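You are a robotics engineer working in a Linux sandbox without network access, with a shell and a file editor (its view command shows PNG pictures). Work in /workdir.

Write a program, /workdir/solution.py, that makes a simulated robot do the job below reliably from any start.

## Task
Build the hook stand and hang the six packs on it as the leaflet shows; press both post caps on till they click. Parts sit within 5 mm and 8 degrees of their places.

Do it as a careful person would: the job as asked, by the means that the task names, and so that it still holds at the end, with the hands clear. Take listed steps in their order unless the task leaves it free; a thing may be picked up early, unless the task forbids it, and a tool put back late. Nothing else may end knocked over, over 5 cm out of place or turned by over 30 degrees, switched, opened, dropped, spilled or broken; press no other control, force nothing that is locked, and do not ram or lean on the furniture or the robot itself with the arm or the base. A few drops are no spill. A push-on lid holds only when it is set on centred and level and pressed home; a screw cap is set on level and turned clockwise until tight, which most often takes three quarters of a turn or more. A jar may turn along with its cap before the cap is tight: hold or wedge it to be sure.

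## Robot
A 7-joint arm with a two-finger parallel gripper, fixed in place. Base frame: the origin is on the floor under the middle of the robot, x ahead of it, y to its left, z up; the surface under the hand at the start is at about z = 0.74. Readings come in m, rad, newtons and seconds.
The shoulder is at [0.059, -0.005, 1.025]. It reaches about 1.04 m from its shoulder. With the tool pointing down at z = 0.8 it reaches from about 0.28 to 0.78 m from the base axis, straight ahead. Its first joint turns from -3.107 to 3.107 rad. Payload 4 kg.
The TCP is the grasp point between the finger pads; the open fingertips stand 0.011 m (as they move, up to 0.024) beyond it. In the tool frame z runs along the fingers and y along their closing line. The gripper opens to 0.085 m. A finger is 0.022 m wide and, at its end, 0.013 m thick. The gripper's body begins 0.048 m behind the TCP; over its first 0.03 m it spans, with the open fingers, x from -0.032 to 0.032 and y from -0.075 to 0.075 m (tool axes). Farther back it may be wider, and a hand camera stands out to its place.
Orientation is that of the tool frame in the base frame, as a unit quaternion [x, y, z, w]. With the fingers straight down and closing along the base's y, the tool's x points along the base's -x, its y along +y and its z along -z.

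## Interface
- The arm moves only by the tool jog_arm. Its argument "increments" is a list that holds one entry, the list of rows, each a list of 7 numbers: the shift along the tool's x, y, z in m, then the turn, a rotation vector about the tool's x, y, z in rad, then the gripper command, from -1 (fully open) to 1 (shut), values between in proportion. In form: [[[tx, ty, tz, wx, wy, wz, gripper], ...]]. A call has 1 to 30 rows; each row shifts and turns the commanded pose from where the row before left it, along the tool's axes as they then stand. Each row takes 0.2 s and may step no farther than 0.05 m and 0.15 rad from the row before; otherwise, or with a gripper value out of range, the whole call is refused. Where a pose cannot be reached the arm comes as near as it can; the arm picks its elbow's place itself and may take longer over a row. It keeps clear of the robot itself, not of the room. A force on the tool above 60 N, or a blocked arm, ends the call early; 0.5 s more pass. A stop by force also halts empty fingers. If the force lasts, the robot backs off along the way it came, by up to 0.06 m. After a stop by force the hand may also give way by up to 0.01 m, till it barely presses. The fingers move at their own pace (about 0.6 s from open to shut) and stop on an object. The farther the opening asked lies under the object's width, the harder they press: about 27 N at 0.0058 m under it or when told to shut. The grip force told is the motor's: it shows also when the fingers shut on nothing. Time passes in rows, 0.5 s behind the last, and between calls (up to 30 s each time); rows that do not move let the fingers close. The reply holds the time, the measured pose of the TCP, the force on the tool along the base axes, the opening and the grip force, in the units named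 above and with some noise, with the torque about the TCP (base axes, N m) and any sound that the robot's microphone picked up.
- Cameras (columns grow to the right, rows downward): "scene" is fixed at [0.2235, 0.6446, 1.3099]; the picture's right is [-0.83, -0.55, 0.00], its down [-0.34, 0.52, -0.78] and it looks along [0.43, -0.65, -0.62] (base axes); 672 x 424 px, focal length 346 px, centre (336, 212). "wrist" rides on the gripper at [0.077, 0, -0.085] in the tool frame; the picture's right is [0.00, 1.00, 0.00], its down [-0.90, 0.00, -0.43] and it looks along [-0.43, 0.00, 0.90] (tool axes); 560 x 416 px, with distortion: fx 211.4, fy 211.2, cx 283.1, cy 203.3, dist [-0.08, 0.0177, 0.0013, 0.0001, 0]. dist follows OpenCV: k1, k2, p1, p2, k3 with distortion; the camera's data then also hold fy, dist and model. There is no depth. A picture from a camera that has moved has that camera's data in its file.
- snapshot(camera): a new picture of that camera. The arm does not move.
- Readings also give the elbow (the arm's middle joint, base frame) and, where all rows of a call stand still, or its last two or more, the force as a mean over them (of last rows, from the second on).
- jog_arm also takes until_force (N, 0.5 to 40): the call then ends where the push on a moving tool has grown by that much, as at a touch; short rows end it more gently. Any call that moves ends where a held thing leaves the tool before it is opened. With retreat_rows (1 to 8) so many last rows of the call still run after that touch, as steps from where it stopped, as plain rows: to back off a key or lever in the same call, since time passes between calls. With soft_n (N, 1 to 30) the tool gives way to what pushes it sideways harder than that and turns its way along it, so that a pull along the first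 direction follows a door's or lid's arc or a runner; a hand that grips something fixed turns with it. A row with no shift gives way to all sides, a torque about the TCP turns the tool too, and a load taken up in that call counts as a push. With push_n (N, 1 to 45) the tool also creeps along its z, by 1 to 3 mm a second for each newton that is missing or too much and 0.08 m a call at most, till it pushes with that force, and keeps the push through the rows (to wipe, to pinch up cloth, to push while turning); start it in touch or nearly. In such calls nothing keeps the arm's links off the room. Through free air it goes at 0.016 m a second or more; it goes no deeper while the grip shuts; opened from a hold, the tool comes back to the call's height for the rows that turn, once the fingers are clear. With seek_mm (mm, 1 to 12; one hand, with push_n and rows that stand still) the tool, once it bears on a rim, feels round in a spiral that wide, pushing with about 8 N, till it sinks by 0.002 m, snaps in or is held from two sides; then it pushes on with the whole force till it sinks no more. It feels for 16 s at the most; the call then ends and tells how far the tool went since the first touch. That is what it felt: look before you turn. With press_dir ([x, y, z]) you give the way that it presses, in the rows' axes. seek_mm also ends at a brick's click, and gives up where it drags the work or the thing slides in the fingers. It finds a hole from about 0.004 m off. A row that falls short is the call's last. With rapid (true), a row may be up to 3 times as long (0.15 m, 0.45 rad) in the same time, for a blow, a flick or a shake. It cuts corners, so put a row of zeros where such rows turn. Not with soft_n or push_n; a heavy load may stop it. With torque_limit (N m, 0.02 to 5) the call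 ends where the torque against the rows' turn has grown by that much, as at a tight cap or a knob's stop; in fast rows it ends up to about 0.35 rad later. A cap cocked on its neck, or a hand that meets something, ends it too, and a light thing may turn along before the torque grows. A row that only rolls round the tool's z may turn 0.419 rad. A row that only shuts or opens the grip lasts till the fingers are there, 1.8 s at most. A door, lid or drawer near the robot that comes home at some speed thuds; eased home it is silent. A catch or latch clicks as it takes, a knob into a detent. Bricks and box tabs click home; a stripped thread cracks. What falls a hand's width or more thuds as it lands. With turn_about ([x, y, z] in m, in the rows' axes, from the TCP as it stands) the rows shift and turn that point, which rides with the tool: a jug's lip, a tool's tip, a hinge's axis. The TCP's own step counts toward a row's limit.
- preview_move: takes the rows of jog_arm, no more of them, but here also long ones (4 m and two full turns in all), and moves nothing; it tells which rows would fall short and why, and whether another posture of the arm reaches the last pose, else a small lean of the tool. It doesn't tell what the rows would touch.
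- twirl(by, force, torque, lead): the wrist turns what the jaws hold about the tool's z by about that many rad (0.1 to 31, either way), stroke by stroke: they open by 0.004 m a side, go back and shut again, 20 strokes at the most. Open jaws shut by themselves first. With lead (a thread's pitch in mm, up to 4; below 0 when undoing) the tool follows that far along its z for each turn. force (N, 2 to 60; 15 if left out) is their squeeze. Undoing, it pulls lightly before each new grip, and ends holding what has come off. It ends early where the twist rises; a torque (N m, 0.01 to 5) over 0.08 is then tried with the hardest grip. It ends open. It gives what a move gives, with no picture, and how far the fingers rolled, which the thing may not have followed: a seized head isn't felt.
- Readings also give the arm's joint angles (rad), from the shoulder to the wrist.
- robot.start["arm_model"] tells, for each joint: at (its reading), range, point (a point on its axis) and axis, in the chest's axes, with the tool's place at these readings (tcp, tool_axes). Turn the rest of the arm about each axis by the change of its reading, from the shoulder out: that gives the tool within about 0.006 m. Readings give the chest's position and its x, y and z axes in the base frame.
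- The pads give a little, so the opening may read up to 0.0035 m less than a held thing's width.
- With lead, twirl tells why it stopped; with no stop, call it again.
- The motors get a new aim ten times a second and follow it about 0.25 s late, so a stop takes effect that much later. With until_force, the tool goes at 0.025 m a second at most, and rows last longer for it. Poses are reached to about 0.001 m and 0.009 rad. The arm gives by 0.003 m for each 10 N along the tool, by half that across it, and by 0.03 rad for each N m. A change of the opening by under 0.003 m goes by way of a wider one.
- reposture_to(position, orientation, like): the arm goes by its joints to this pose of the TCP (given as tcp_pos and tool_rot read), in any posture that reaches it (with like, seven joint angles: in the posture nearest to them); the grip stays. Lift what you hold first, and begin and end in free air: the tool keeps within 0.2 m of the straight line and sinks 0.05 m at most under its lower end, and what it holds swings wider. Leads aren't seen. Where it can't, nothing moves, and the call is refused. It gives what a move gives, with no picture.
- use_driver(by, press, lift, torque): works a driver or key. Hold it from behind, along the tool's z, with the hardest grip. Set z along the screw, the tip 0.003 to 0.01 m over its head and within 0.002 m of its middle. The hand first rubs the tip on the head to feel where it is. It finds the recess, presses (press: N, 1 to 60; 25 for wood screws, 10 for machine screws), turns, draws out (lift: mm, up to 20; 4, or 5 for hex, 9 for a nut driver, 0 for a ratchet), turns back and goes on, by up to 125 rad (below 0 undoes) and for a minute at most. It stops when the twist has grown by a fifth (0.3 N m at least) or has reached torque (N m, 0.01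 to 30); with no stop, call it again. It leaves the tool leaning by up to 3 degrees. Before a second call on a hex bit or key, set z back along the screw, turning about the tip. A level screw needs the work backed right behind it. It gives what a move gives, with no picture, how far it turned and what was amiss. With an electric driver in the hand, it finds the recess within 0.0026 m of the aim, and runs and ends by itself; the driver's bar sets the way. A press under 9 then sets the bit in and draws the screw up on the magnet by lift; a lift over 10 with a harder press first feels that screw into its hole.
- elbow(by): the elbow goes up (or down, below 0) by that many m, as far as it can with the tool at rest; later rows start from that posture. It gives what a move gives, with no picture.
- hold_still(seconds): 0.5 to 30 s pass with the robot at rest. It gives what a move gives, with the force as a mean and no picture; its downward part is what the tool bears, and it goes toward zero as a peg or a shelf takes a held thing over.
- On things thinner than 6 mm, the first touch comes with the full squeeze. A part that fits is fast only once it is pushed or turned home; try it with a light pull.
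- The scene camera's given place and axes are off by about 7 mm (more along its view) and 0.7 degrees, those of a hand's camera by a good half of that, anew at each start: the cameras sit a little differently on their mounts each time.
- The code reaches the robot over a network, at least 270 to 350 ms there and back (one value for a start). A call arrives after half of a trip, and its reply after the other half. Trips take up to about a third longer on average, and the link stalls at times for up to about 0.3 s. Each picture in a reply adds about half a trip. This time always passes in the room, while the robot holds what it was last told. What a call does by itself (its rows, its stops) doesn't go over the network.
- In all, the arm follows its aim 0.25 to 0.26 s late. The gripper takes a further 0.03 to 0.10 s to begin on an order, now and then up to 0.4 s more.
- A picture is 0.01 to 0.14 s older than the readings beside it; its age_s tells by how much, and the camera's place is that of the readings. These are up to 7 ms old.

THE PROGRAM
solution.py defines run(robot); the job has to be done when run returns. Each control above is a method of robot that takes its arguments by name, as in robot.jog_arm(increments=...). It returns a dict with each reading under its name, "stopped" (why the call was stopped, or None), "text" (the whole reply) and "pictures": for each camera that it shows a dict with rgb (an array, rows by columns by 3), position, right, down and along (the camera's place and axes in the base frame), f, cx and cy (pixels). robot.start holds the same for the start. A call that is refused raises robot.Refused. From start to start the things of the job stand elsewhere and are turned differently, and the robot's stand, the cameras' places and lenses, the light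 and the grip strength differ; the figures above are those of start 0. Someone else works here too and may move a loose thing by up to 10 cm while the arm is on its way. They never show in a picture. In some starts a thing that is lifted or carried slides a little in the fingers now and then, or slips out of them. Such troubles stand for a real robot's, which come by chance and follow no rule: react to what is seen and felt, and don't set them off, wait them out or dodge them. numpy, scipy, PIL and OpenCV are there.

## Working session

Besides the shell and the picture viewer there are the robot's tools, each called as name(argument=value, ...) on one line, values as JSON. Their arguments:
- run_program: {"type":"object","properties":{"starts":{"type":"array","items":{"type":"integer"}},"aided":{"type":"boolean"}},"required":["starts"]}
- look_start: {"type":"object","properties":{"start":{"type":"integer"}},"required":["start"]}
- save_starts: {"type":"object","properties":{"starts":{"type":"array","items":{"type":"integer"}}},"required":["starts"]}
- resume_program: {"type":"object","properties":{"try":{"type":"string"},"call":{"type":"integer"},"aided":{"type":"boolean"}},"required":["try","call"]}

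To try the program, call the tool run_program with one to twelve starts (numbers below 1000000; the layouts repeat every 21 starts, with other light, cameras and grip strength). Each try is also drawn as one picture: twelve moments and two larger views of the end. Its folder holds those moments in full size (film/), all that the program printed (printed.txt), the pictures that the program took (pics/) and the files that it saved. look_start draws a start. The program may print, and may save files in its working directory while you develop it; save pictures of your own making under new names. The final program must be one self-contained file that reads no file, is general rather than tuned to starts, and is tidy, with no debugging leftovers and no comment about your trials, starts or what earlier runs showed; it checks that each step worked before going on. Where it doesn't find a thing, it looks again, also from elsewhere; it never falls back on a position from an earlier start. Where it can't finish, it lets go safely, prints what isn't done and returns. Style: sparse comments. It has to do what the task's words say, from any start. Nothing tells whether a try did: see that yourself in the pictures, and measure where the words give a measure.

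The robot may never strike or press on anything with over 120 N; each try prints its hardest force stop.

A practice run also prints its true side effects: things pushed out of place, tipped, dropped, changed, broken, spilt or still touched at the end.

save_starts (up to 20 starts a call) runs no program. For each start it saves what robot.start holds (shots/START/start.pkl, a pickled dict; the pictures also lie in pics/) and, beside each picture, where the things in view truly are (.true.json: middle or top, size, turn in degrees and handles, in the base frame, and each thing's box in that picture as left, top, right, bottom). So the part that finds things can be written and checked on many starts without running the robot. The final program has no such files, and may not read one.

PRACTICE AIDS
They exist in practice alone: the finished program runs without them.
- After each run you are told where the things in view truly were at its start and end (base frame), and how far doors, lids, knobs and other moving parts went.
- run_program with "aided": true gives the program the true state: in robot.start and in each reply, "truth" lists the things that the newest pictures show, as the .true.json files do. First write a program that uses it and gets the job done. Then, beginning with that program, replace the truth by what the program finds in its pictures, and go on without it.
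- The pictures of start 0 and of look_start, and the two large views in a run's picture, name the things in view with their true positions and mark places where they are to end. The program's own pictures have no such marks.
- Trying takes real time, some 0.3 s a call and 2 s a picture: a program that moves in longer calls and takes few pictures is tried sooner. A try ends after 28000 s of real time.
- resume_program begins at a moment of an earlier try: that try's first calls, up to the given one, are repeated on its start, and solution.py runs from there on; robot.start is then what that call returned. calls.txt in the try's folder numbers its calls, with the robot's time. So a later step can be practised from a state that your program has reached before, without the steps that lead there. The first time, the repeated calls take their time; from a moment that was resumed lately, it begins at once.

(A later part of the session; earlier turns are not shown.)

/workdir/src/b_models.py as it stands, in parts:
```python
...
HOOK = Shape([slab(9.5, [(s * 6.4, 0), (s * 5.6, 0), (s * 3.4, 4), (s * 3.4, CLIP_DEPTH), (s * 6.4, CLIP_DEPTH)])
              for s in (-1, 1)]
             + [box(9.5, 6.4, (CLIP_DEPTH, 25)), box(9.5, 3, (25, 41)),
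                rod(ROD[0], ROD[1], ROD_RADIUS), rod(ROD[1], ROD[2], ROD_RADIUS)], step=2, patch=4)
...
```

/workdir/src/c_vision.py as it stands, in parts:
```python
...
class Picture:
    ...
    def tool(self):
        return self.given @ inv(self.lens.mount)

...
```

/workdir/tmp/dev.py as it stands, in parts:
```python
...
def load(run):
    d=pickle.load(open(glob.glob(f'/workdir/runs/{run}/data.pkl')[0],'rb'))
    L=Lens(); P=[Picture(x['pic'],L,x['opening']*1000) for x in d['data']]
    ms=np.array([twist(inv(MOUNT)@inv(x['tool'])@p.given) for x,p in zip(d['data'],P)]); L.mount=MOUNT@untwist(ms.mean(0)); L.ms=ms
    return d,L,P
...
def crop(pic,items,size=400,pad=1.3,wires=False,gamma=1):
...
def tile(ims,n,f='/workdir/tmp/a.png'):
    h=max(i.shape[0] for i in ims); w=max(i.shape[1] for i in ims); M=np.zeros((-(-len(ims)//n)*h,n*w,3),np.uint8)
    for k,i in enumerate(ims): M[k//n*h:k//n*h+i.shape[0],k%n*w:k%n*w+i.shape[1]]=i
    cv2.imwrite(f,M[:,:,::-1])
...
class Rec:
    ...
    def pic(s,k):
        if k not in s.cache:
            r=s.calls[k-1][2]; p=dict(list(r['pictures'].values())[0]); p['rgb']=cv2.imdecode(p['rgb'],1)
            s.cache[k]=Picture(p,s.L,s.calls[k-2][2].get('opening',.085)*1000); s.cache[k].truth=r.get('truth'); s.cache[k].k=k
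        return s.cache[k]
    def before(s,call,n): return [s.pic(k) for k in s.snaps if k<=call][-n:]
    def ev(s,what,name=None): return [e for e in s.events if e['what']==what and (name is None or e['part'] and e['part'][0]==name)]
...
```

```bash
cd /workdir; for n in 21; do echo == $n; cut -c1-220 runs/010_start$n/log.txt | tail -n +12; done; tail -n 8 runs/010_start1/log.txt
```

```text
== 21
51 104s c40 --- a post 
60 152s c48 inspect post 0.51  <err -0.4,-1.8,-0.2 t0/0>
60 152s c50 plan post 0.15 0 False 46 
64 162s c51 pick post 0 0.49 0.48 [-0.9 -0.2 -0.6 -0.5 2.7 -28.4]  <err -0.0,-1.3,-0.9 t0/0>
71 173s c51 grip 16 15.70 20.80 [0.000 0.500 0.200] [0.6 -0.5 -0.1 -1.8 0.8 -1.9] 
72 175s c51 lifted None [1.000 0.500 -1.300] 15.70 
77 183s c51 in hand 0.91 [-0.4 0.1 -0.4 -2.7 -0.7 -0.1] [0.000 0.300 -0.100]  <err -0.6,-1.2,-0.1 t0/0>
77 183s c51 stand 0.95 [0.787 0.313 0.009 1.038 -0.018 0.778] 
79 189s c51 in None [0.0 0.3 0.2 1.1 1.2 7.9] [-1.3 -1.5 7.1]  
83 195s c51 --- a post 
92 215s c56 inspect post 0.52  <err 0.3,-0.9,0.1 t0/0>
92 215s c58 plan post 0.29 1 False 48 
96 224s c58 pick post 1 0.48 0.51 [-0.4 0.6 0.0 3.7 2.8 -33.0]  <err 0.1,-1.2,0.1 t0/0>
103 235s c58 grip 16 16.00 21.10 [0.000 0.800 0.200] [-0.1 0.1 0.1 -6.8 2.3 6.5] 
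104 238s c58 lifted None [0.200 0.200 -1.300] 16.00 
108 245s c59 in hand 0.81 [-0.2 0.1 -0.3 5.8 -1.9 0.0] [0.200 0.400 0.500]  <err 0.4,-1.7,1.0 t1/1>
108 245s c59 stand 0.97 [0.147 0.012 0.008 1.031 -0.003 0.345] 
113 254s c59 in stopped in row 15: the force on the tool changed by as much as was asked; the commanded pose now lies on the row's line, as far along as the tool got [-0.4 0.2 1.4 -0.0 2.9 2.8] [0.300 -0.100 1.000]  
117 260s c59 --- the notched bar 
125 276s c61 inspect bar 0.79 0.79  <err 0.2,-1.5,0.1 t0/0>
125 276s c62 plan bar 0.56 12 False 40 
129 283s c62 pick bar 12 0.73 0.66 [-0.1 0.1 -0.0 8.4 1.8 -1.2]  <err 0.2,-1.5,0.1 t0/0>
134 292s c62 grip 6 5.70 20.40 [-0.300 0.700 1.000] [-0.0 -0.1 0.4 2.1 4.0 1.6] 
135 294s c62 lifted None [-0.5 0.5 -2.3] 5.70 
139 301s c63 in hand 0.69 [0.0 0.1 0.0 -0.6 4.7 0.9] [0.0 -1.0 -2.3]  <err 0.1,-1.8,0.7 t0/0>
139 301s c63 stand 0.94 [0.486 -0.047 0.003 1.041 -0.033 -0.478] 
142 308s c63 in stopped in row 16: the force on the tool changed by as much as was asked; the commanded pose now lies on the row's line, as far along as the tool got [-0.9 0.0 0.7 0.9 2.0 1.6] [0.400 0.200 0.100]  
155 333s c65 placed 0.82 [0.5 -0.2 0.5 -5.9 0.1 -1.2]  <err 0.4,-0.7,0.1 t0/0>
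155 333s c65 --- a post cap 
162 353s c70 inspect cap 0.70 0.76  <err -0.0,-1.1,1.1 t5/0>
162 353s c72 plan cap 1.32 2 False 19 
165 359s c72 pick cap 2 0.77 0.82 [-0.4 -0.0 0.1 5.8 7.3 10.0]  <err 0.3,-1.1,1.1 t1/0>
172 370s c72 grip 22 22.20 20.80 [-0.400 -0.600 1.100] [-0.4 -0.5 -0.2 4.6 3.9 -0.5] 
173 373s c72 lifted None [0.400 0.200 -0.500] 22.20 
177 380s c73 in hand 0.91 [0.3 0.0 0.2 -0.1 4.0 -0.0] [0.700 0.200 0.200]  <err -0.4,-1.6,0.2 t0/0>
177 380s c73 stand 0.92 [0.391 -0.032 0.001 1.031 -0.025 0.149] 
182 389s c73 in None [-1.2 -0.0 4.3 -3.0 8.4 4.0] [0.2 0.0 12.6]  
183 406s c73 seek None [-2.2 -0.0 2.7 -1.5 4.2 4.0] [-0.6 0.1 7.1] .042, 1.117, -0.024, 1.319, -1.58] | elbow: [0.3289, -0.004, 1.3468] | joints allow a turn about the tool's z of: [1.745, -5.236] | the tool went since t
197 434s c76 placed 0.87 [0.4 -0.1 4.1 4.1 0.5 -0.1]  <err 0.4,-1.3,-0.3 t0/0>
197 434s c76 --- a post cap 
206 455s c80 inspect cap 0.67 0.71  <err 0.5,-1.4,0.8 t5/0>
206 455s c81 plan cap 0.85 2 False 19 
210 462s c81 pick cap 2 0.81 0.91 [-0.2 -0.2 0.2 7.3 8.4 15.6]  <err 0.5,-1.1,1.0 t1/0>
217 474s c81 grip 22 21.80 21.00 [0.000 -0.300 -0.600] [-0.0 0.5 -0.3 4.5 0.3 -0.2] 
218 477s c81 lifted None [-0.400 0.500 0.400] 21.80 
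222 484s c82 in hand 0.98 [0.091 0.009 0.047 -0.230 1.199 0.005] [-0.100 -0.100 -0.300]  <err 0.3,-1.9,0.9 t0/0>
222 484s c82 stand 0.95 [-0.039 0.299 0.006 1.040 -0.034 -0.195] 
227 492s c82 in None [-1.9 0.9 1.9 2.8 11.7 7.6] [-0.8 0.8 14.9]  
237 507s c83 placed 0.96 [0.5 0.1 3.9 0.9 3.4 -32.7]  <err 0.5,-1.4,-0.5 t0/0>
237 507s c83 --- a hook 
245 525s c85 inspect hook 0.52 0.52  <err 1.6,-0.4,-0.9 t5/5>
245 525s c86 plan hook 0.84 12 False 49 
249 533s c86 pick hook 12 0.52 0.72 [-0.1 -0.1 -0.2 -0.1 6.7 1.7]  <err 1.5,-0.4,-1.1 t5/5>
256 544s c86 grip 12.80 12.80 21.40 [0.200 0.000 -0.200] [0.3 -0.2 0.1 5.1 0.7 0.6] 
257 546s c86 lifted None [0.000 -0.100 -0.600] 12.80 
262 554s c87 in hand 0.52 [0.1 0.0 0.0 0.5 9.9 1.7] [0.500 1.200 0.100]  <err 0.4,-1.5,-0.8 t1/0>
262 554s c87 stand 0.94 [0.313 0.096 0.004 1.039 -0.028 -0.042] 
267 563s c87 in None [-0.4 0.6 -0.1 4.9 5.4 3.6] [0.5 0.1 8.1]  
279 586s c88 placed 0.27 [0.6 0.3 1.3 29.2 -3.6 2.4]  <err 0.3,-0.4,0.0 t2/1>
279 586s c88 --- a hook 
287 604s c91 inspect hook 0.55 0.55  <err 1.0,-0.1,-1.3 t4/4>
287 604s c91 plan hook 1.16 12 False 46 
291 617s c92 pick hook 12 0.54 0.70 [0.0 -0.1 -0.1 -2.7 3.2 0.5]  <err 0.9,-0.2,-1.3 t4/4>
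298 628s c92 grip 12.80 12.80 20.60 [-0.100 -0.100 0.500] [-0.3 0.1 0.3 1.6 -5.8 1.9] 
299 631s c92 lifted None [0.000 0.100 0.300] 12.80 
303 638s c92 in hand 0.60 [-0.016 0.048 0.094 0.334 0.069 1.114] [1.200 -0.500 -0.700]  <err 0.6,-1.0,-0.7 t0/1>
303 638s c92 stand 0.94 [0.728 0.288 0.000 1.043 -0.032 -0.436] 
305 643s c92 in stopped in row 12: the force on the tool changed by as much as was asked; the commanded pose now lies on the row's line, as far along as the tool got [-0.2 0.8 0.9 5.1 3.9 3.6] [0.500 0.100 1.000]  
316 661s c94 placed 0.60 [0.4 1.2 1.0 66.2 -7.6 7.5]  <err 0.4,-1.1,-2.1 t4/2>
316 661s c94 --- a hook 
325 682s c96 inspect hook 0.56 0.55  <err -0.2,-1.1,-3.7 t6/4>
325 682s c96 plan hook 3.99 91 False 54 
329 690s c97 pick hook 91 0.59 0.69 [0.026 -0.015 -0.094 0.103 -0.329 0.607]  <err -0.2,-1.0,-3.8 t6/4>
334 698s c97 grip 19.00 19.20 20.60 [-0.600 -0.300 -0.400] [0.3 0.1 -0.1 3.0 -7.6 3.0] 
335 701s c97 lifted None [0.000 0.100 -0.900] 19.20 
340 718s c98 in hand 0.69 [-0.2 -0.1 -0.3 2.3 4.3 0.4] [0.600 -0.300 0.900]  <err -0.0,-0.9,-3.5 t0/2>
340 718s c98 stand 0.93 [0.215 -0.309 0.004 1.038 -0.029 0.215] 
342 723s c98 in None [-0.7 -0.0 -0.8 -0.8 5.9 -0.4] [0.3 0.1 6.6]  
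353 746s c99 placed 0.31 [-0.7 0.0 -0.6 16.7 26.6 27.3]  <err -1.0,-1.4,-0.3 t2/3>
353 746s c99 --- the rear blue pack 
362 762s c102 inspect blue 0.76 0.77  <err 0.6,-1.4,-0.1 t0/0>
362 762s c103 plan blue 0.98 9 False 22 
366 774s c103 pick blue 9 0.73 0.71 [0.2 0.1 -0.2 1.8 1.2 3.2]  <err 0.5,-1.1,-0.3 t0/0>
373 785s c104 grip 50 49.80 21.10 [-0.200 -0.500 0.100] [-0.3 0.3 0.9 -0.7 6.5 -1.2] 
374 788s c104 lifted None [-0.500 -0.400 -0.500] 49.80 
374 788s c104 TROUBLE no free way for the arm None 
374 788s c104 end 
49 110s c38 survey 
49 110s c38 --- a post 
58 159s c45 inspect post 0.13 0.00  <err -3.4,-29.6,0.1 t1/0>
66 175s c48 inspect post 0.10 0.00  <err -4.4,-29.6,-1.5 t1/0>
66 175s c48 TROUBLE lost None 
66 175s c48 --- a post 
66 175s c48 TROUBLE lost None 
66 175s c48 end 
```

```bash
cd /workdir && for n in 10 15; do echo == $n; cut -c1-200 runs/010_start$n/log.txt | tail -n +12 | grep -v -e lifted -e ' stand ' | cut -d' ' -f1,4-; done
```

```text
== 10
57 inspect post 0.46  <err -0.3,-0.3,0.2 t0/0>
57 plan post 0.15 0 False 48 
61 pick post 0 0.45 0.45 [0.0 0.2 -0.3 3.5 -2.6 -42.2]  <err -0.1,-0.1,-0.1 t0/0>
68 grip 16 15.50 35.70 [0.700 0.100 -0.200] [0.1 0.6 -0.7 1.2 1.6 -4.6] 
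73 in hand 0.63 [-0.1 0.1 -0.1 1.1 -5.2 -0.0] [0.0 -1.0 -2.2]  <err 0.1,0.4,0.7 t0/0>
75 in stopped in row 15: the force on the tool changed by as much as was asked; the commanded pose now lies on the row's line, as far along as the tool got [-0.9 0.3 1.7 2.7 -2.0 -7.8] [-0.70
79 --- a post 
88 inspect post 0.44  <err -0.4,-0.2,0.4 t0/0>
88 plan post 0.37 0 False 48 
92 pick post 0 0.44 0.52 [-0.1 -0.0 -0.6 -0.6 -2.6 0.9]  <err -0.2,0.1,-0.2 t0/0>
99 grip 16 15.80 35.70 [-0.300 0.400 0.100] [-0.2 0.2 0.2 0.0 0.0 -5.3] 
105 in hand 0.59 [0.2 0.0 0.2 3.4 0.7 0.0] [-0.400 -0.600 -0.600]  <err 0.2,0.3,-0.3 t0/0>
107 in stopped in row 15: the force on the tool changed by as much as was asked; the commanded pose now lies on the row's line, as far along as the tool got [0.5 0.1 1.1 0.3 0.0 5.1] [0.600 -
111 --- the notched bar 
119 inspect bar 0.60 0.60  <err 0.5,0.2,0.5 t1/0>
119 plan bar 0.40 12 False 50 
123 pick bar 12 0.58 0.54 [-0.0 0.2 -0.0 11.4 1.3 -0.7]  <err 0.5,0.2,0.4 t1/0>
128 grip 6 6.10 34.70 [0.6 1.6 0.5] [0.4 0.1 -0.2 10.0 2.0 -1.2] 
133 in hand 0.67 [-0.3 0.2 0.2 -1.1 -6.0 3.9] [-0.3 -0.4 -2.0]  <err 0.8,1.1,1.2 t0/0>
138 in stopped in row 16: the force on the tool changed by as much as was asked; the commanded pose now lies on the row's line, as far along as the tool got [0.7 -1.1 2.3 -1.4 -5.0 0.8] [0.50
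149 placed 0.53 [-0.1 -1.3 0.9 -51.5 3.1 4.8]  <err 0.6,0.6,0.5 t3/1>
149 --- a post cap 
156 inspect cap 0.47 0.67  <err 0.8,0.6,1.6 t6/0>
156 plan cap 0.77 2 False 19 
159 pick cap 2 0.70 0.76 [-0.3 0.2 0.1 15.0 11.2 16.7]  <err 0.6,0.6,1.6 t1/0>
164 grip 22 21.90 35.70 [1.000 -0.200 0.000] [0.1 -0.4 0.1 -2.1 -6.0 0.8] 
169 in hand 0.73 [0.4 0.0 0.2 -0.2 4.9 0.0] [0.500 -0.100 0.100]  <err 0.2,0.7,1.1 t0/0>
174 in None [-0.6 -3.0 4.9 -14.8 4.6 -1.9] [-0.6 0.7 21.6]  
175 seek None [-1.5 -3.1 3.9 -3.8 -4.4 -3.4] [-0.2 1.0 9.4] .003, 1.808, 0.0, 1.044, 1.977] | elbow: [0.1681, -0.0425, 1.4285] | joints allow a turn about the tool's z of: [6.283, -1.222] | t
187 placed 0.88 [0.2 0.7 3.8 -28.5 -5.4 -4.9]  <err 0.0,0.2,-0.6 t2/0>
187 --- a post cap 
195 inspect cap 0.45 0.63  <err 0.6,0.4,1.8 t5/0>
195 plan cap 0.77 2 False 19 
198 pick cap 2 0.65 0.77 [0.5 -0.3 0.0 -19.8 -15.4 9.9]  <err 0.4,0.6,1.9 t1/0>
205 grip 22 21.60 35.60 [-1.000 0.000 0.700] [-0.5 -0.2 -0.6 -2.7 0.8 1.3] 
210 in hand 0.64 [0.4 0.0 0.2 -0.3 5.5 0.0] [0.200 -0.300 0.300]  <err 0.9,1.0,2.0 t0/0>
215 in None [1.0 -3.3 6.1 -8.7 4.4 0.6] [-1.8 0.0 22.3]  
216 seek None [0.3 -4.3 5.1 -2.8 0.2 -5.4] [-1.0 0.4 7.3] 54, 1.855, 0.017, 1.033, -0.298] | elbow: [0.1593, 0.0246, 1.4319] | joints allow a turn about the tool's z of: [2.967, -4.538] | the
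227 placed 0.85 [0.0 0.2 4.0 -8.8 -17.3 21.5]  <err 0.9,-0.0,-0.4 t1/0>
227 --- a hook 
236 inspect hook 0.54 0.54  <err 0.6,0.8,-2.2 t5/4>
236 plan hook 1.04 12 False 56 
240 pick hook 12 0.52 0.54 [-0.2 -0.0 -0.6 -9.6 22.0 -0.9]  <err 0.8,0.9,-2.3 t4/4>
247 grip 12.80 12.70 35.70 [0.000 -0.100 0.100] [1.3 0.6 -0.2 -2.1 -0.2 -1.9] 
253 in hand 0.49 [-0.102 -0.025 -0.053 1.088 -0.585 -0.910] [-0.500 -0.100 -0.400]  <err 0.4,1.4,-2.8 t0/1>
255 in None [-0.4 -0.8 -0.3 -12.2 5.0 0.8] [0.5 0.8 7.7]  
265 placed 0.23 [-0.9 0.6 1.1 29.8 6.1 -5.2]  <err 0.5,-0.1,0.8 t2/3>
265 --- a hook 
274 inspect hook 0.64 0.61  <err 1.4,0.8,-2.1 t6/4>
274 plan hook 1.23 8 False 56 
277 pick hook 8 0.57 0.56 [-0.9 0.2 -0.9 -4.2 35.2 12.3]  <err 1.8,1.1,-2.8 t5/4>
284 grip 12.80 12.90 35.90 [0.900 0.100 0.100] [0.807 -0.581 0.063 -0.009 0.350 -1.107] 
292 in hand 0.54 [-0.6 -0.0 -0.2 1.5 -7.4 -0.8] [-0.100 0.500 -0.300]  <err 0.7,2.5,-2.9 t0/1>
296 in None [-0.5 -0.8 -0.9 -2.1 0.4 -1.6] [-0.7 0.1 8.4]  
308 placed 0.25 [-1.4 0.5 1.2 38.4 10.3 0.9]  <err 0.0,-0.5,0.5 t2/3>
308 --- a hook 
316 inspect hook 0.42 0.43  <err 1.1,-0.9,0.3 t82/78>
316 plan hook 6.98 66 True 53 
320 pick hook 66 0.45 0.56 [-1.5 -0.2 -0.3 -3.3 48.6 5.6]  <err 1.1,-1.0,0.1 t79/78>
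327 grip 12.80 12.70 35.80 [-2.8 -1.4 8.3] [-0.3 -2.2 -2.0 6.5 -4.9 0.9] 
333 in hand 0.59 [-0.1 -0.0 -0.2 1.8 -6.7 -0.7] [0.700 -0.300 0.400]  <err -0.0,0.9,-2.4 t4/2>
335 set down stopped in row 9: the force on the tool changed by as much as was asked; the commanded pose now lies on the row's line, as far along as the tool got [0.2 1.3 -1.1 -0.5 0.3 -2.4] 
347 inspect hook 0.59 0.59  <err -0.1,0.2,-1.5 t5/4>
347 plan hook 1.10 13 False 53 
350 pick hook 13 0.60 0.65 [-0.1 -0.2 0.0 -1.3 -1.9 -0.2]  <err -0.1,0.5,-1.5 t5/4>
357 grip 12.80 13.10 36.10 [-1.000 -0.400 -1.400] [-0.6 -0.4 0.5 -1.4 1.5 0.5] 
362 in hand 0.54 [-0.7 -0.0 -0.0 2.5 -13.0 -0.2] [0.300 0.000 -0.800]  <err -0.1,0.4,-0.6 t1/2>
365 in stopped in row 12: the force on the tool changed by as much as was asked; the commanded pose now lies on the row's line, as far along as the tool got [0.3 -0.4 1.7 -4.0 0.3 0.8] [0.100
377 placed 0.25 [0.4 0.7 0.7 35.2 -32.1 -8.3]  <err -0.1,0.8,0.1 t3/3>
377 --- the rear blue pack 
385 inspect blue 0.07 0.76  <err -0.2,-2.1,-3.3 t1/0>
385 plan blue 1.05 9 False 19 
389 pick blue 9 0.68 0.69 [2.1 -0.3 3.5 -5.9 -0.4 -10.1]  <err 0.0,-0.1,0.1 t0/0>
396 grip 50 50.10 35.70 [-0.500 0.100 0.300] [-0.1 0.5 -0.2 -4.3 -5.1 -2.8] 
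397 TROUBLE no free way for the arm None 
397 end 
== 15
56 inspect post 0.49  <err 1.1,-1.5,0.1 t0/0>
56 plan post 0.41 4 False 46 
60 pick post 4 0.51 0.57 [-0.1 0.0 -0.0 -0.5 1.3 28.7]  <err 1.2,-1.6,0.1 t0/0>
65 grip 16 15.90 25.80 [0.900 0.400 -0.200] [-0.3 0.1 -0.2 0.5 -1.9 -0.9] 
71 in hand 0.69 [-0.1 0.1 0.1 0.5 -2.1 0.4] [-0.500 0.600 -1.200]  <err 1.6,-0.4,-0.1 t0/0>
76 in None [0.4 1.9 1.6 9.8 -2.0 0.4] [-1.5 0.6 8.4]  
80 --- a post 
89 inspect post 0.49  <err 1.4,-0.9,-0.6 t0/0>
89 plan post 0.15 0 False 44 
93 pick post 0 0.48 0.50 [-0.7 0.8 -0.0 3.9 3.3 -30.4]  <err 1.6,-0.4,-0.6 t0/0>
100 grip 16 16.10 25.30 [0.200 -0.100 -0.300] [0.6 0.3 -0.6 -4.9 2.8 -4.1] 
106 in hand 0.75 [-0.3 0.1 0.2 2.0 -8.3 -0.1] [-0.700 0.300 -1.100]  <err 1.1,-0.5,-0.6 t1/0>
111 in None [0.5 0.6 1.6 2.0 -1.2 -0.3] [-1.2 0.6 8.4]  
115 --- the notched bar 
122 inspect bar 0.71 0.71  <err 1.2,-0.9,-0.1 t0/0>
122 plan bar 1.05 31 False 50 
125 pick bar 31 0.69 0.76 [0.0 -0.0 -0.2 -7.5 0.4 0.0]  <err 1.1,-0.9,-0.2 t0/0>
131 grip 6 5.90 25.00 [-0.200 -0.500 0.100] [0.0 -0.1 0.2 1.3 -0.9 2.8] 
137 in hand 0.68 [0.1 0.1 -0.3 -1.4 14.7 1.5] [-0.100 0.100 -1.100]  <err 0.8,-1.2,-0.9 t1/0>
140 in None [-0.6 0.5 -0.1 2.1 -2.2 3.2] [-0.5 -0.7 5.8]  
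151 placed 0.51 [-0.3 -0.7 0.6 13.2 2.4 -0.2]  <err 1.4,-0.9,0.2 t1/1>
151 --- a post cap 
159 inspect cap 0.73 0.77  <err 0.8,-1.0,0.3 t4/0>
159 plan cap 1.37 9 False 13 
163 pick cap 9 0.73 0.83 [-0.4 -0.2 0.1 -18.5 1.2 5.9]  <err 0.8,-0.7,0.5 t1/0>
170 grip 22 21.60 25.60 [0.200 -0.400 -0.100] [0.7 0.5 -0.9 -0.3 -2.9 1.7] 
176 in hand 0.72 [0.036 0.017 0.049 -0.469 0.624 -0.042] [0.100 0.300 0.200]  <err 1.8,-0.3,1.0 t0/0>
180 in None [-1.1 1.4 4.6 9.8 10.4 -1.9] [-0.4 -0.4 9.6]  
181 seek None [-0.6 1.8 4.0 4.1 3.4 -4.5] [0.5 0.8 8.4] 0.984, -0.037, 1.122, 0.215] | elbow: [0.3328, 0.116, 1.3202] | joints allow a turn about the tool's z of: [3.665, -3.142] | the tool w
192 placed 0.93 [-0.3 -0.6 4.1 -7.7 6.1 -9.7]  <err 1.2,-1.2,-0.4 t1/0>
192 --- a post cap 
200 inspect cap 0.50 0.81  <err 1.4,-1.3,0.9 t6/0>
200 plan cap 0.86 3 False 19 
203 pick cap 3 0.83 0.87 [0.6 0.1 -0.3 3.7 -4.8 -25.5]  <err 1.0,-1.0,0.6 t0/0>
210 grip 22 21.50 26.10 [0.5 -0.7 2.9] [0.3 -0.3 -1.0 -1.8 -0.8 6.0] 
216 in hand 0.91 [0.3 0.0 0.2 -0.1 4.8 -0.0] [-0.400 0.200 -0.200]  <err 1.1,-0.5,0.4 t0/2>
221 in None [-0.3 1.7 5.2 12.0 2.9 7.1] [0.0 0.7 12.4]  
222 seek None [-0.2 1.8 5.7 4.8 3.8 4.3] [-1.1 0.4 6.9] 0.045, 1.08, 0.028, 1.346, 1.328] | elbow: [0.3348, 0.0142, 1.3425] | joints allow a turn about the tool's z of: [4.887, -2.094] | the 
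235 placed 0.87 [-0.2 -0.3 4.0 0.8 -3.9 -18.0]  <err 1.7,-0.9,-0.4 t0/0>
235 --- a hook 
244 inspect hook 0.59 0.61  <err 2.0,0.0,0.3 t9/4>
244 plan hook 1.97 20 False 38 
248 pick hook 20 0.51 0.55 [-0.2 0.1 -0.0 3.1 6.6 1.2]  <err 2.0,-0.0,0.2 t9/4>
255 grip 12.80 13.30 26.20 [0.300 0.200 0.100] [-0.6 -0.4 -0.2 -3.3 1.7 3.9] 
260 in hand 0.46 [0.2 -0.0 0.3 -0.4 5.4 -0.6] [-0.300 0.200 0.100]  <err 0.9,-0.5,2.0 t0/3>
262 in stopped in row 12: the force on the tool changed by as much as was asked; the commanded pose now lies on the row's line, as far along as the tool got [-0.2 0.6 5.9 9.0 5.7 -0.8] [0.000
263 seek None [-0.7 1.6 5.6 6.1 1.7 -7.4] [-0.6 -0.3 6.7] 1.148, -0.524, 1.086, 1.475] | elbow: [0.3562, 0.0377, 1.321] | joints allow a turn about the tool's z of: [4.887, -2.443] | the tool
275 placed 0.42 [-0.5 -0.9 1.0 6.8 15.4 0.3]  <err 0.9,-0.2,-0.2 t1/1>
275 --- a hook 
283 inspect hook 0.53 0.53  <err 1.5,-1.0,-3.8 t5/4>
283 plan hook 1.90 9 False 43 
287 pick hook 9 0.58 0.72 [-0.0 -0.1 -0.3 -5.9 23.9 0.7]  <err 1.4,-0.5,-3.9 t4/4>
293 grip 12.80 12.40 26.20 [0.800 0.200 1.200] [-0.2 0.2 0.7 0.6 1.1 -6.0] 
299 in hand 0.54 [0.4 0.1 0.7 -1.1 -2.2 1.3] [0.100 -0.600 0.700]  <err 1.0,-1.5,2.6 t0/1>
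301 in stopped in row 12: the force on the tool changed by as much as was asked; the commanded pose now lies on the row's line, as far along as the tool got [-0.9 -0.1 4.1 5.3 7.2 0.8] [-0.40
302 seek None [-1.3 -0.1 3.9 6.2 0.2 -13.4] [-0.8 -0.1 9.6] , 0.656, 0.161, 1.639, -2.107] | elbow: [0.3803, 0.144, 1.2591] | joints allow a turn about the tool's z of: [1.047, -5.411] | the 
314 placed 0.21 [-2.1 -0.9 0.2 -2.0 78.3 22.0]  <err 2.1,-2.3,1.3 t4/3>
314 --- a hook 
323 inspect hook 0.60 0.48  <err 1.6,-0.5,-1.8 t4/4>
323 plan hook 5.88 41 True 48 
326 pick hook 41 0.62 0.68 [0.5 0.3 0.0 6.3 -9.5 -4.3]  <err 1.4,-0.3,-2.1 t5/4>
332 grip 12.80 12.90 25.50 [0.000 0.200 0.000] [0.0 -0.2 0.4 3.6 -0.9 5.7] 
337 in hand 0.82 [0.5 0.0 0.7 -0.5 19.6 0.8] [-0.600 0.500 -1.100]  <err 1.5,-1.6,0.3 t4/4>
339 set down stopped in row 8: the force on the tool changed by as much as was asked; the commanded pose now lies on the row's line, as far along as the tool got [-0.4 0.2 1.1 2.4 -0.0 3.2] 
351 inspect hook 0.58 0.58  <err 0.4,-0.9,-1.1 t4/4>
351 plan hook 1.41 12 False 48 
355 pick hook 12 0.61 0.70 [-0.4 -0.3 -0.4 -6.4 4.7 5.1]  <err 0.2,-1.1,-1.2 t4/4>
359 grip 12.80 12.90 25.90 [-0.1 0.4 1.7] [-0.3 -0.3 -1.4 0.2 5.4 -2.0] 
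364 in hand 0.65 [0.3 0.0 0.5 -1.3 5.6 0.9] [-0.400 -0.100 -1.400]  <err 1.3,-0.4,-1.0 t0/0>
369 in None [-0.4 1.2 0.7 7.3 3.4 -4.2] [0.2 -0.2 8.2]  
381 placed 0.42 [-0.0 -1.5 0.4 30.3 -11.8 0.4]  <err 1.1,-0.5,0.1 t2/3>
381 --- the rear blue pack 
390 inspect blue 0.55 0.55  <err 1.1,-0.6,-1.3 t0/0>
390 plan blue 1.03 7 False 26 
394 pick blue 7 0.54 0.79 [-0.1 -0.0 -0.3 -3.0 8.2 6.8]  <err 0.9,-0.8,-1.6 t0/0>
401 grip 50 54.00 25.10 [-1.000 0.400 -0.100] [-0.1 0.1 -0.9 0.8 -2.3 3.4] 
403 TROUBLE the fingers missed the part None 
403 --- the rear blue pack 
413 inspect blue 0.48 0.22  <err 1.5,-0.8,-1.0 t0/0>
413 plan blue 1.03 7 False 26 
417 pick blue 7 0.52 0.78 [-0.2 0.1 -0.0 0.6 10.2 0.0]  <err 1.3,-1.0,-1.0 t1/0>
422 grip 50 54.20 25.40 [0.400 -0.200 -0.100] [0.2 0.0 -0.1 0.3 -2.9 -1.0] 
424 TROUBLE the fingers missed the part None 
424 end 
```

```bash
cd /workdir && export OMP_NUM_THREADS=1 OPENBLAS_NUM_THREADS=1 && cat > tmp/t8.py <<'EOF'
exec(open('tmp/dev.py').read())
ims=[]
for n in (21,15):
    R=Rec(f'010_start{n}')
    for k,c in enumerate(R.calls):
        t=c[2].get('text','')
        ex=[l for l in t.split('\n') if not l.split(':')[0] in ('time_s','tcp_pos','tool_rot','contact_force','ft_torque','opening','finger_force','joint angles','elbow','chest position','chest axes') and not l.startswith(('joints allow','stopped in row'))]
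        if ex and c[0]!='snapshot' and n==21 and k<300: print(k+1,c[0],str(ex)[:230]) if c[0]=='jog_arm' else None
    for e in R.ev('placed','hook'):
        for p in R.before(e['call'],2): ims.append(crop(p,[(HOOK,e['part'][1])],320,1.5))
tile(ims,4)
for n in range(21):
    th=json.load(open(f'shots/{n}/pics/000_scene.true.json'))['things']
    print(n,{(t['name'][:4],tuple((np.array(t['size'])*1000).round().astype(int).tolist())) for t in th if 'pack' in t['name']}) if n in(0,1,15,7) else 0
EOF
python3 tmp/t8.py | cut -c1-260 | head -40
```

```text
52 jog_arm ['mean force: [0.11, -0.39, -0.09]']
65 jog_arm ['mean force: [-0.02, -0.03, 0.07]']
71 jog_arm ['mean force: [-0.16, -0.01, -0.38]']
80 jog_arm ['mean force: [-0.44, -0.13, 0.1]']
83 jog_arm ['mean force: [0.18, -0.3, 0.31]']
84 jog_arm ['mean force: [-0.06, -0.11, 0.09]']
97 jog_arm ['mean force: [0.06, -0.02, -0.39]']
103 jog_arm ['mean force: [0.01, 0.19, 0.04]']
114 jog_arm ['mean force: [-0.08, 0.1, 0.11]']
117 jog_arm ['mean force: [0.26, 0.06, -0.11]']
118 jog_arm ['mean force: [-0.02, -0.04, -0.04]']
130 jog_arm ['mean force: [0.2, 0.1, -0.13]']
134 jog_arm ['mean force: [0.1, 0.42, -0.12]']
143 jog_arm ['mean force: [-0.01, -0.3, 0.34]']
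146 jog_arm ['mean force: [0.05, 0.09, 0.09]']
156 jog_arm ['mean force: [0.18, -0.29, 0.22]']
166 jog_arm ['mean force: [-0.07, 0.03, -0.04]']
172 jog_arm ['mean force: [-0.16, 0.07, 0.19]']
182 jog_arm ['heard: snap']
183 jog_arm ['mean force: [-1.07, 0.46, 7.93]', 'the tool went since the first touch: [0.0008, -0.0001, -0.0018]']
184 jog_arm ['mean force: [-0.2, 0.04, 0.0]']
187 jog_arm ['mean force: [0.28, 0.13, -0.05]']
198 jog_arm ['mean force: [-0.05, 0.36, 0.11]']
211 jog_arm ['mean force: [-0.1, 0.17, -0.11]']
217 jog_arm ['mean force: [0.19, -0.05, -0.14]']
227 jog_arm ['heard: snap']
228 jog_arm ['mean force: [0.12, 0.2, -0.01]']
231 jog_arm ['mean force: [-0.13, 0.03, -0.22]']
238 jog_arm ['mean force: [0.02, 0.06, -0.27]']
250 jog_arm ['mean force: [-0.2, -0.16, 0.23]']
256 jog_arm ['mean force: [0.0, 0.14, -0.27]']
268 jog_arm ['mean force: [0.01, 0.07, 0.35]']
271 jog_arm ['mean force: [-0.04, 0.05, -0.19]']
280 jog_arm ['mean force: [-0.01, -0.01, 0.05]']
292 jog_arm ['mean force: [0.01, -0.2, -0.13]']
298 jog_arm ['mean force: [-0.18, -0.1, -0.31]']
0 {('drai', (50, 20, 98)), ('rim ', (50, 20, 98)), ('camp', (50, 20, 98))}
1 {('drai', (50, 20, 98)), ('rim ', (50, 20, 98)), ('camp', (50, 20, 98))}
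7 {('drai', (50, 20, 98)), ('rim ', (50, 20, 98)), ('camp', (50, 20, 98))}
15 {('drai', (50, 20, 98)), ('rim ', (50, 20, 98)), ('camp', (50, 20, 98))}
```

View /workdir/tmp/a.png

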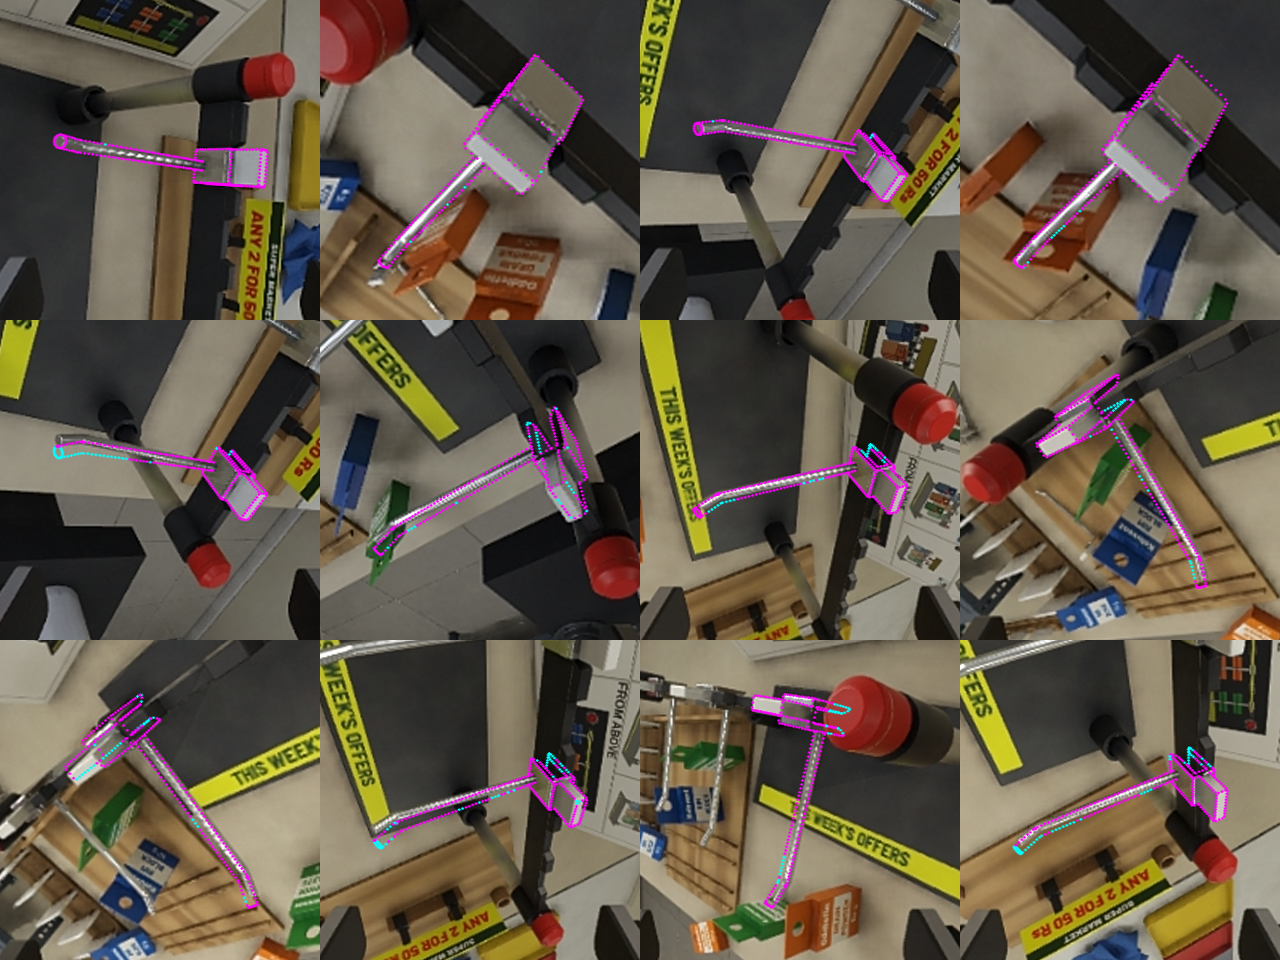

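```bash
cd /workdir && export OMP_NUM_THREADS=1 OPENBLAS_NUM_THREADS=1 && cat > tmp/t8.py <<'EOF'
exec(open('tmp/dev.py').read())
ims=[]
R=Rec('010_start21')
for t in R.pic(R.snaps[-3]).truth: 
    if t['name'] in('display hook','post cap','stand post','notched bar','hook stand base'): print({k:v for k,v in t.items() if k!='box'})
print(HOOK.corners.min(0)*1000,HOOK.corners.max(0)*1000)
for n in (21,15):
    R=Rec(f'010_start{n}')
    for e in R.ev('pick','hook')[:3]:
        ims+=[crop(p,[(HOOK,e['part'][1])],420,1.15) for p in R.before(e['call'],3)[1:]]
tile(ims,4)
EOF
python3 tmp/t8.py | cut -c1-260 | head -40
```

```text
{'name': 'hook stand base', 'centre': [0.509, 0.039, 0.763], 'size': [0.3, 0.15, 0.046], 'yaw': 177.0, 'tilt': 0, 'foot_top_z': [0.74, 0.786]}
{'name': 'notched bar', 'centre': [0.507, 0.0, 0.912], 'size': [0.28, 0.023, 0.03], 'yaw': -2.0, 'tilt': 1, 'foot_top_z': [0.897, 0.927]}
{'name': 'stand post', 'centre': [0.635, -0.006, 0.845], 'size': [0.016, 0.016, 0.194], 'yaw': -70.0, 'tilt': 0, 'foot_top_z': [0.748, 0.942]}
{'name': 'stand post', 'centre': [0.379, 0.005, 0.845], 'size': [0.016, 0.016, 0.194], 'yaw': -20.0, 'tilt': 0, 'foot_top_z': [0.748, 0.942]}
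{'name': 'display hook', 'centre': [0.43, 0.051, 0.918], 'size': [0.019, 0.108, 0.041], 'yaw': 178.0, 'tilt': 3, 'foot_top_z': [0.894, 0.941]}
{'name': 'display hook', 'centre': [0.589, 0.045, 0.918], 'size': [0.019, 0.108, 0.041], 'yaw': 178.0, 'tilt': 3, 'foot_top_z': [0.894, 0.941]}
{'name': 'display hook', 'centre': [0.509, 0.048, 0.918], 'size': [0.019, 0.108, 0.041], 'yaw': 178.0, 'tilt': 3, 'foot_top_z': [0.894, 0.941]}
{'name': 'post cap', 'centre': [0.379, 0.005, 0.941], 'size': [0.022, 0.022, 0.02], 'yaw': 50.0, 'tilt': 0, 'foot_top_z': [0.931, 0.951]}
{'name': 'post cap', 'centre': [0.635, -0.006, 0.941], 'size': [0.022, 0.022, 0.02], 'yaw': -178.0, 'tilt': 0, 'foot_top_z': [0.931, 0.951]}
[  -9.5   -101.766    0.   ] [ 9.5  6.4 41. ]
```

View /workdir/tmp/a.png

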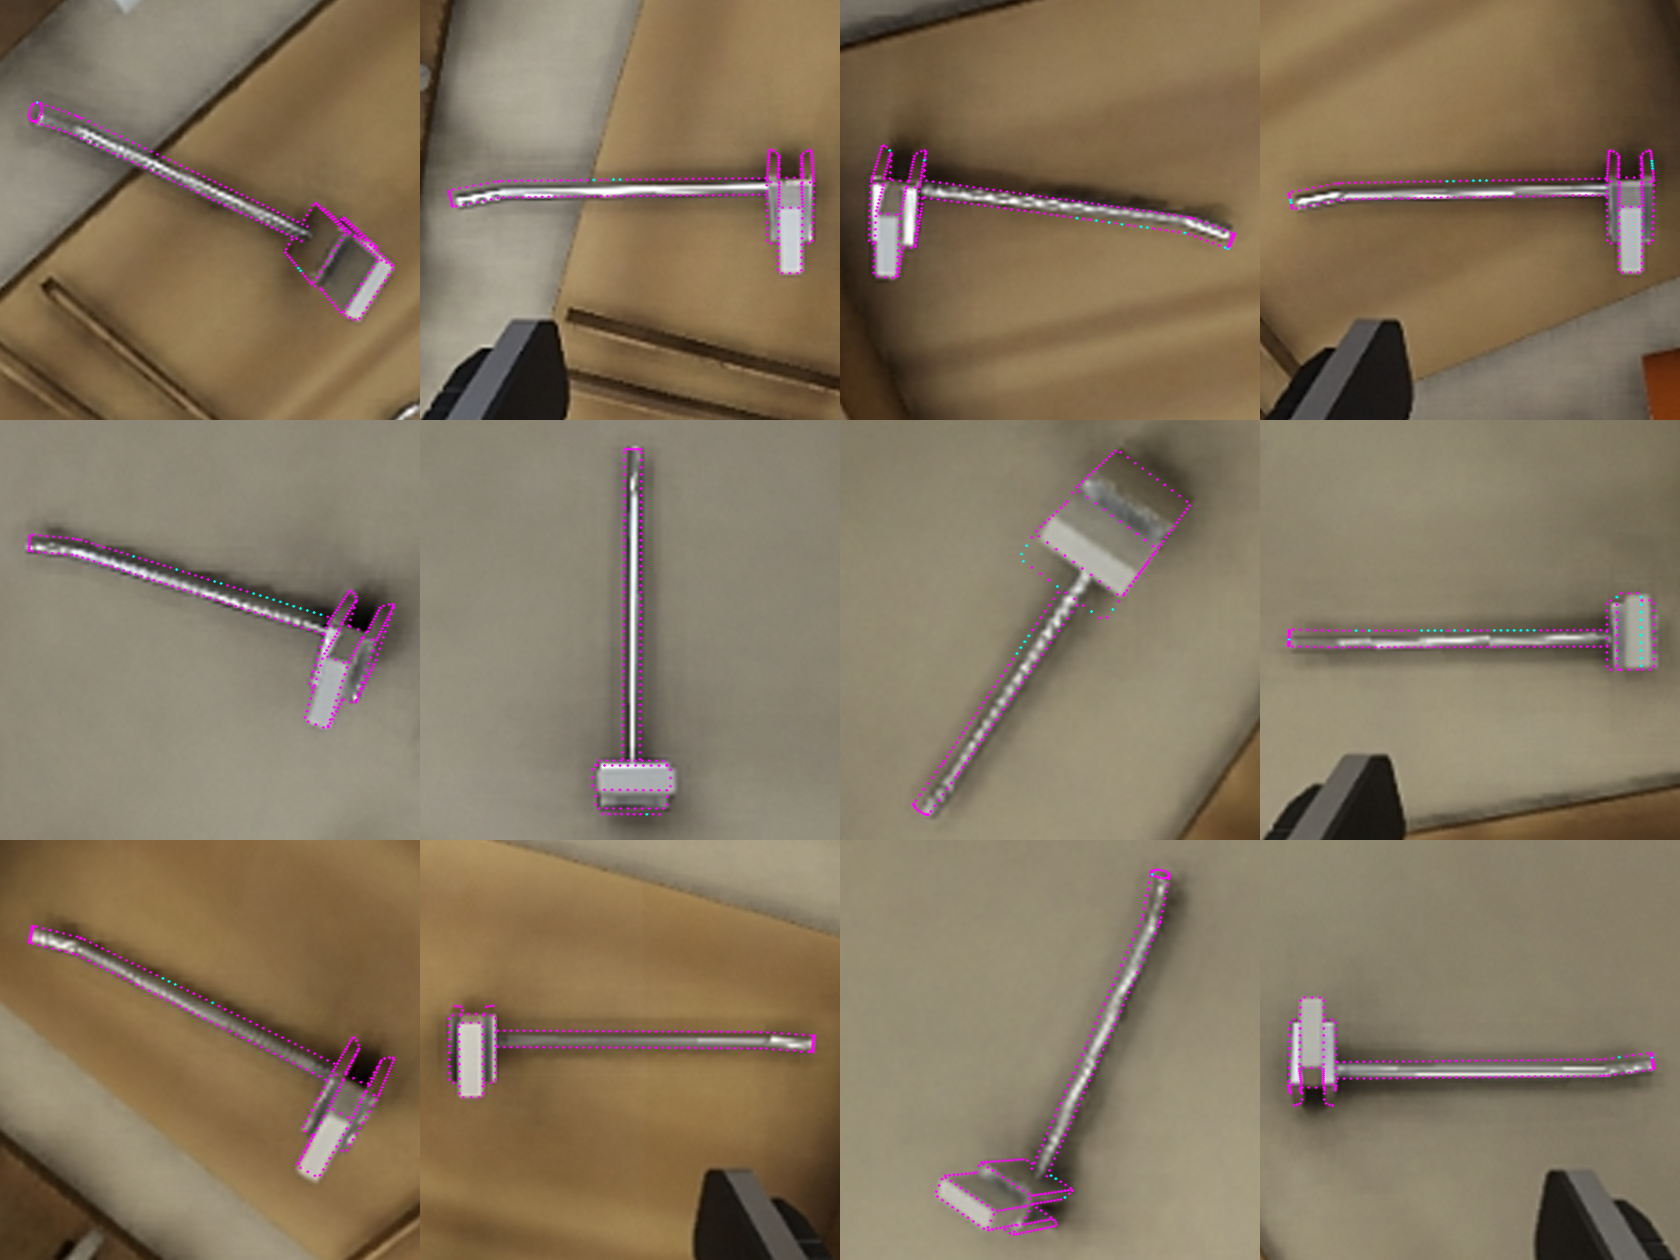

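```bash
cd /workdir && export OMP_NUM_THREADS=1 OPENBLAS_NUM_THREADS=1 && cat > tmp/t8.py <<'EOF'
exec(open('tmp/dev.py').read())
ims=[]
for n in (21,15):
    R=Rec(f'010_start{n}')
    for e in R.ev('in hand','hook')[:3]:
        p=R.before(e['call'],1)[0]; ims+=[crop(p,[(HOOK,p.tool@e['load'])],560,1.2,gamma=.7)]
tile(ims,3)
EOF
python3 tmp/t8.py | cut -c1-260 | head -40
```

```text
(no output)
```

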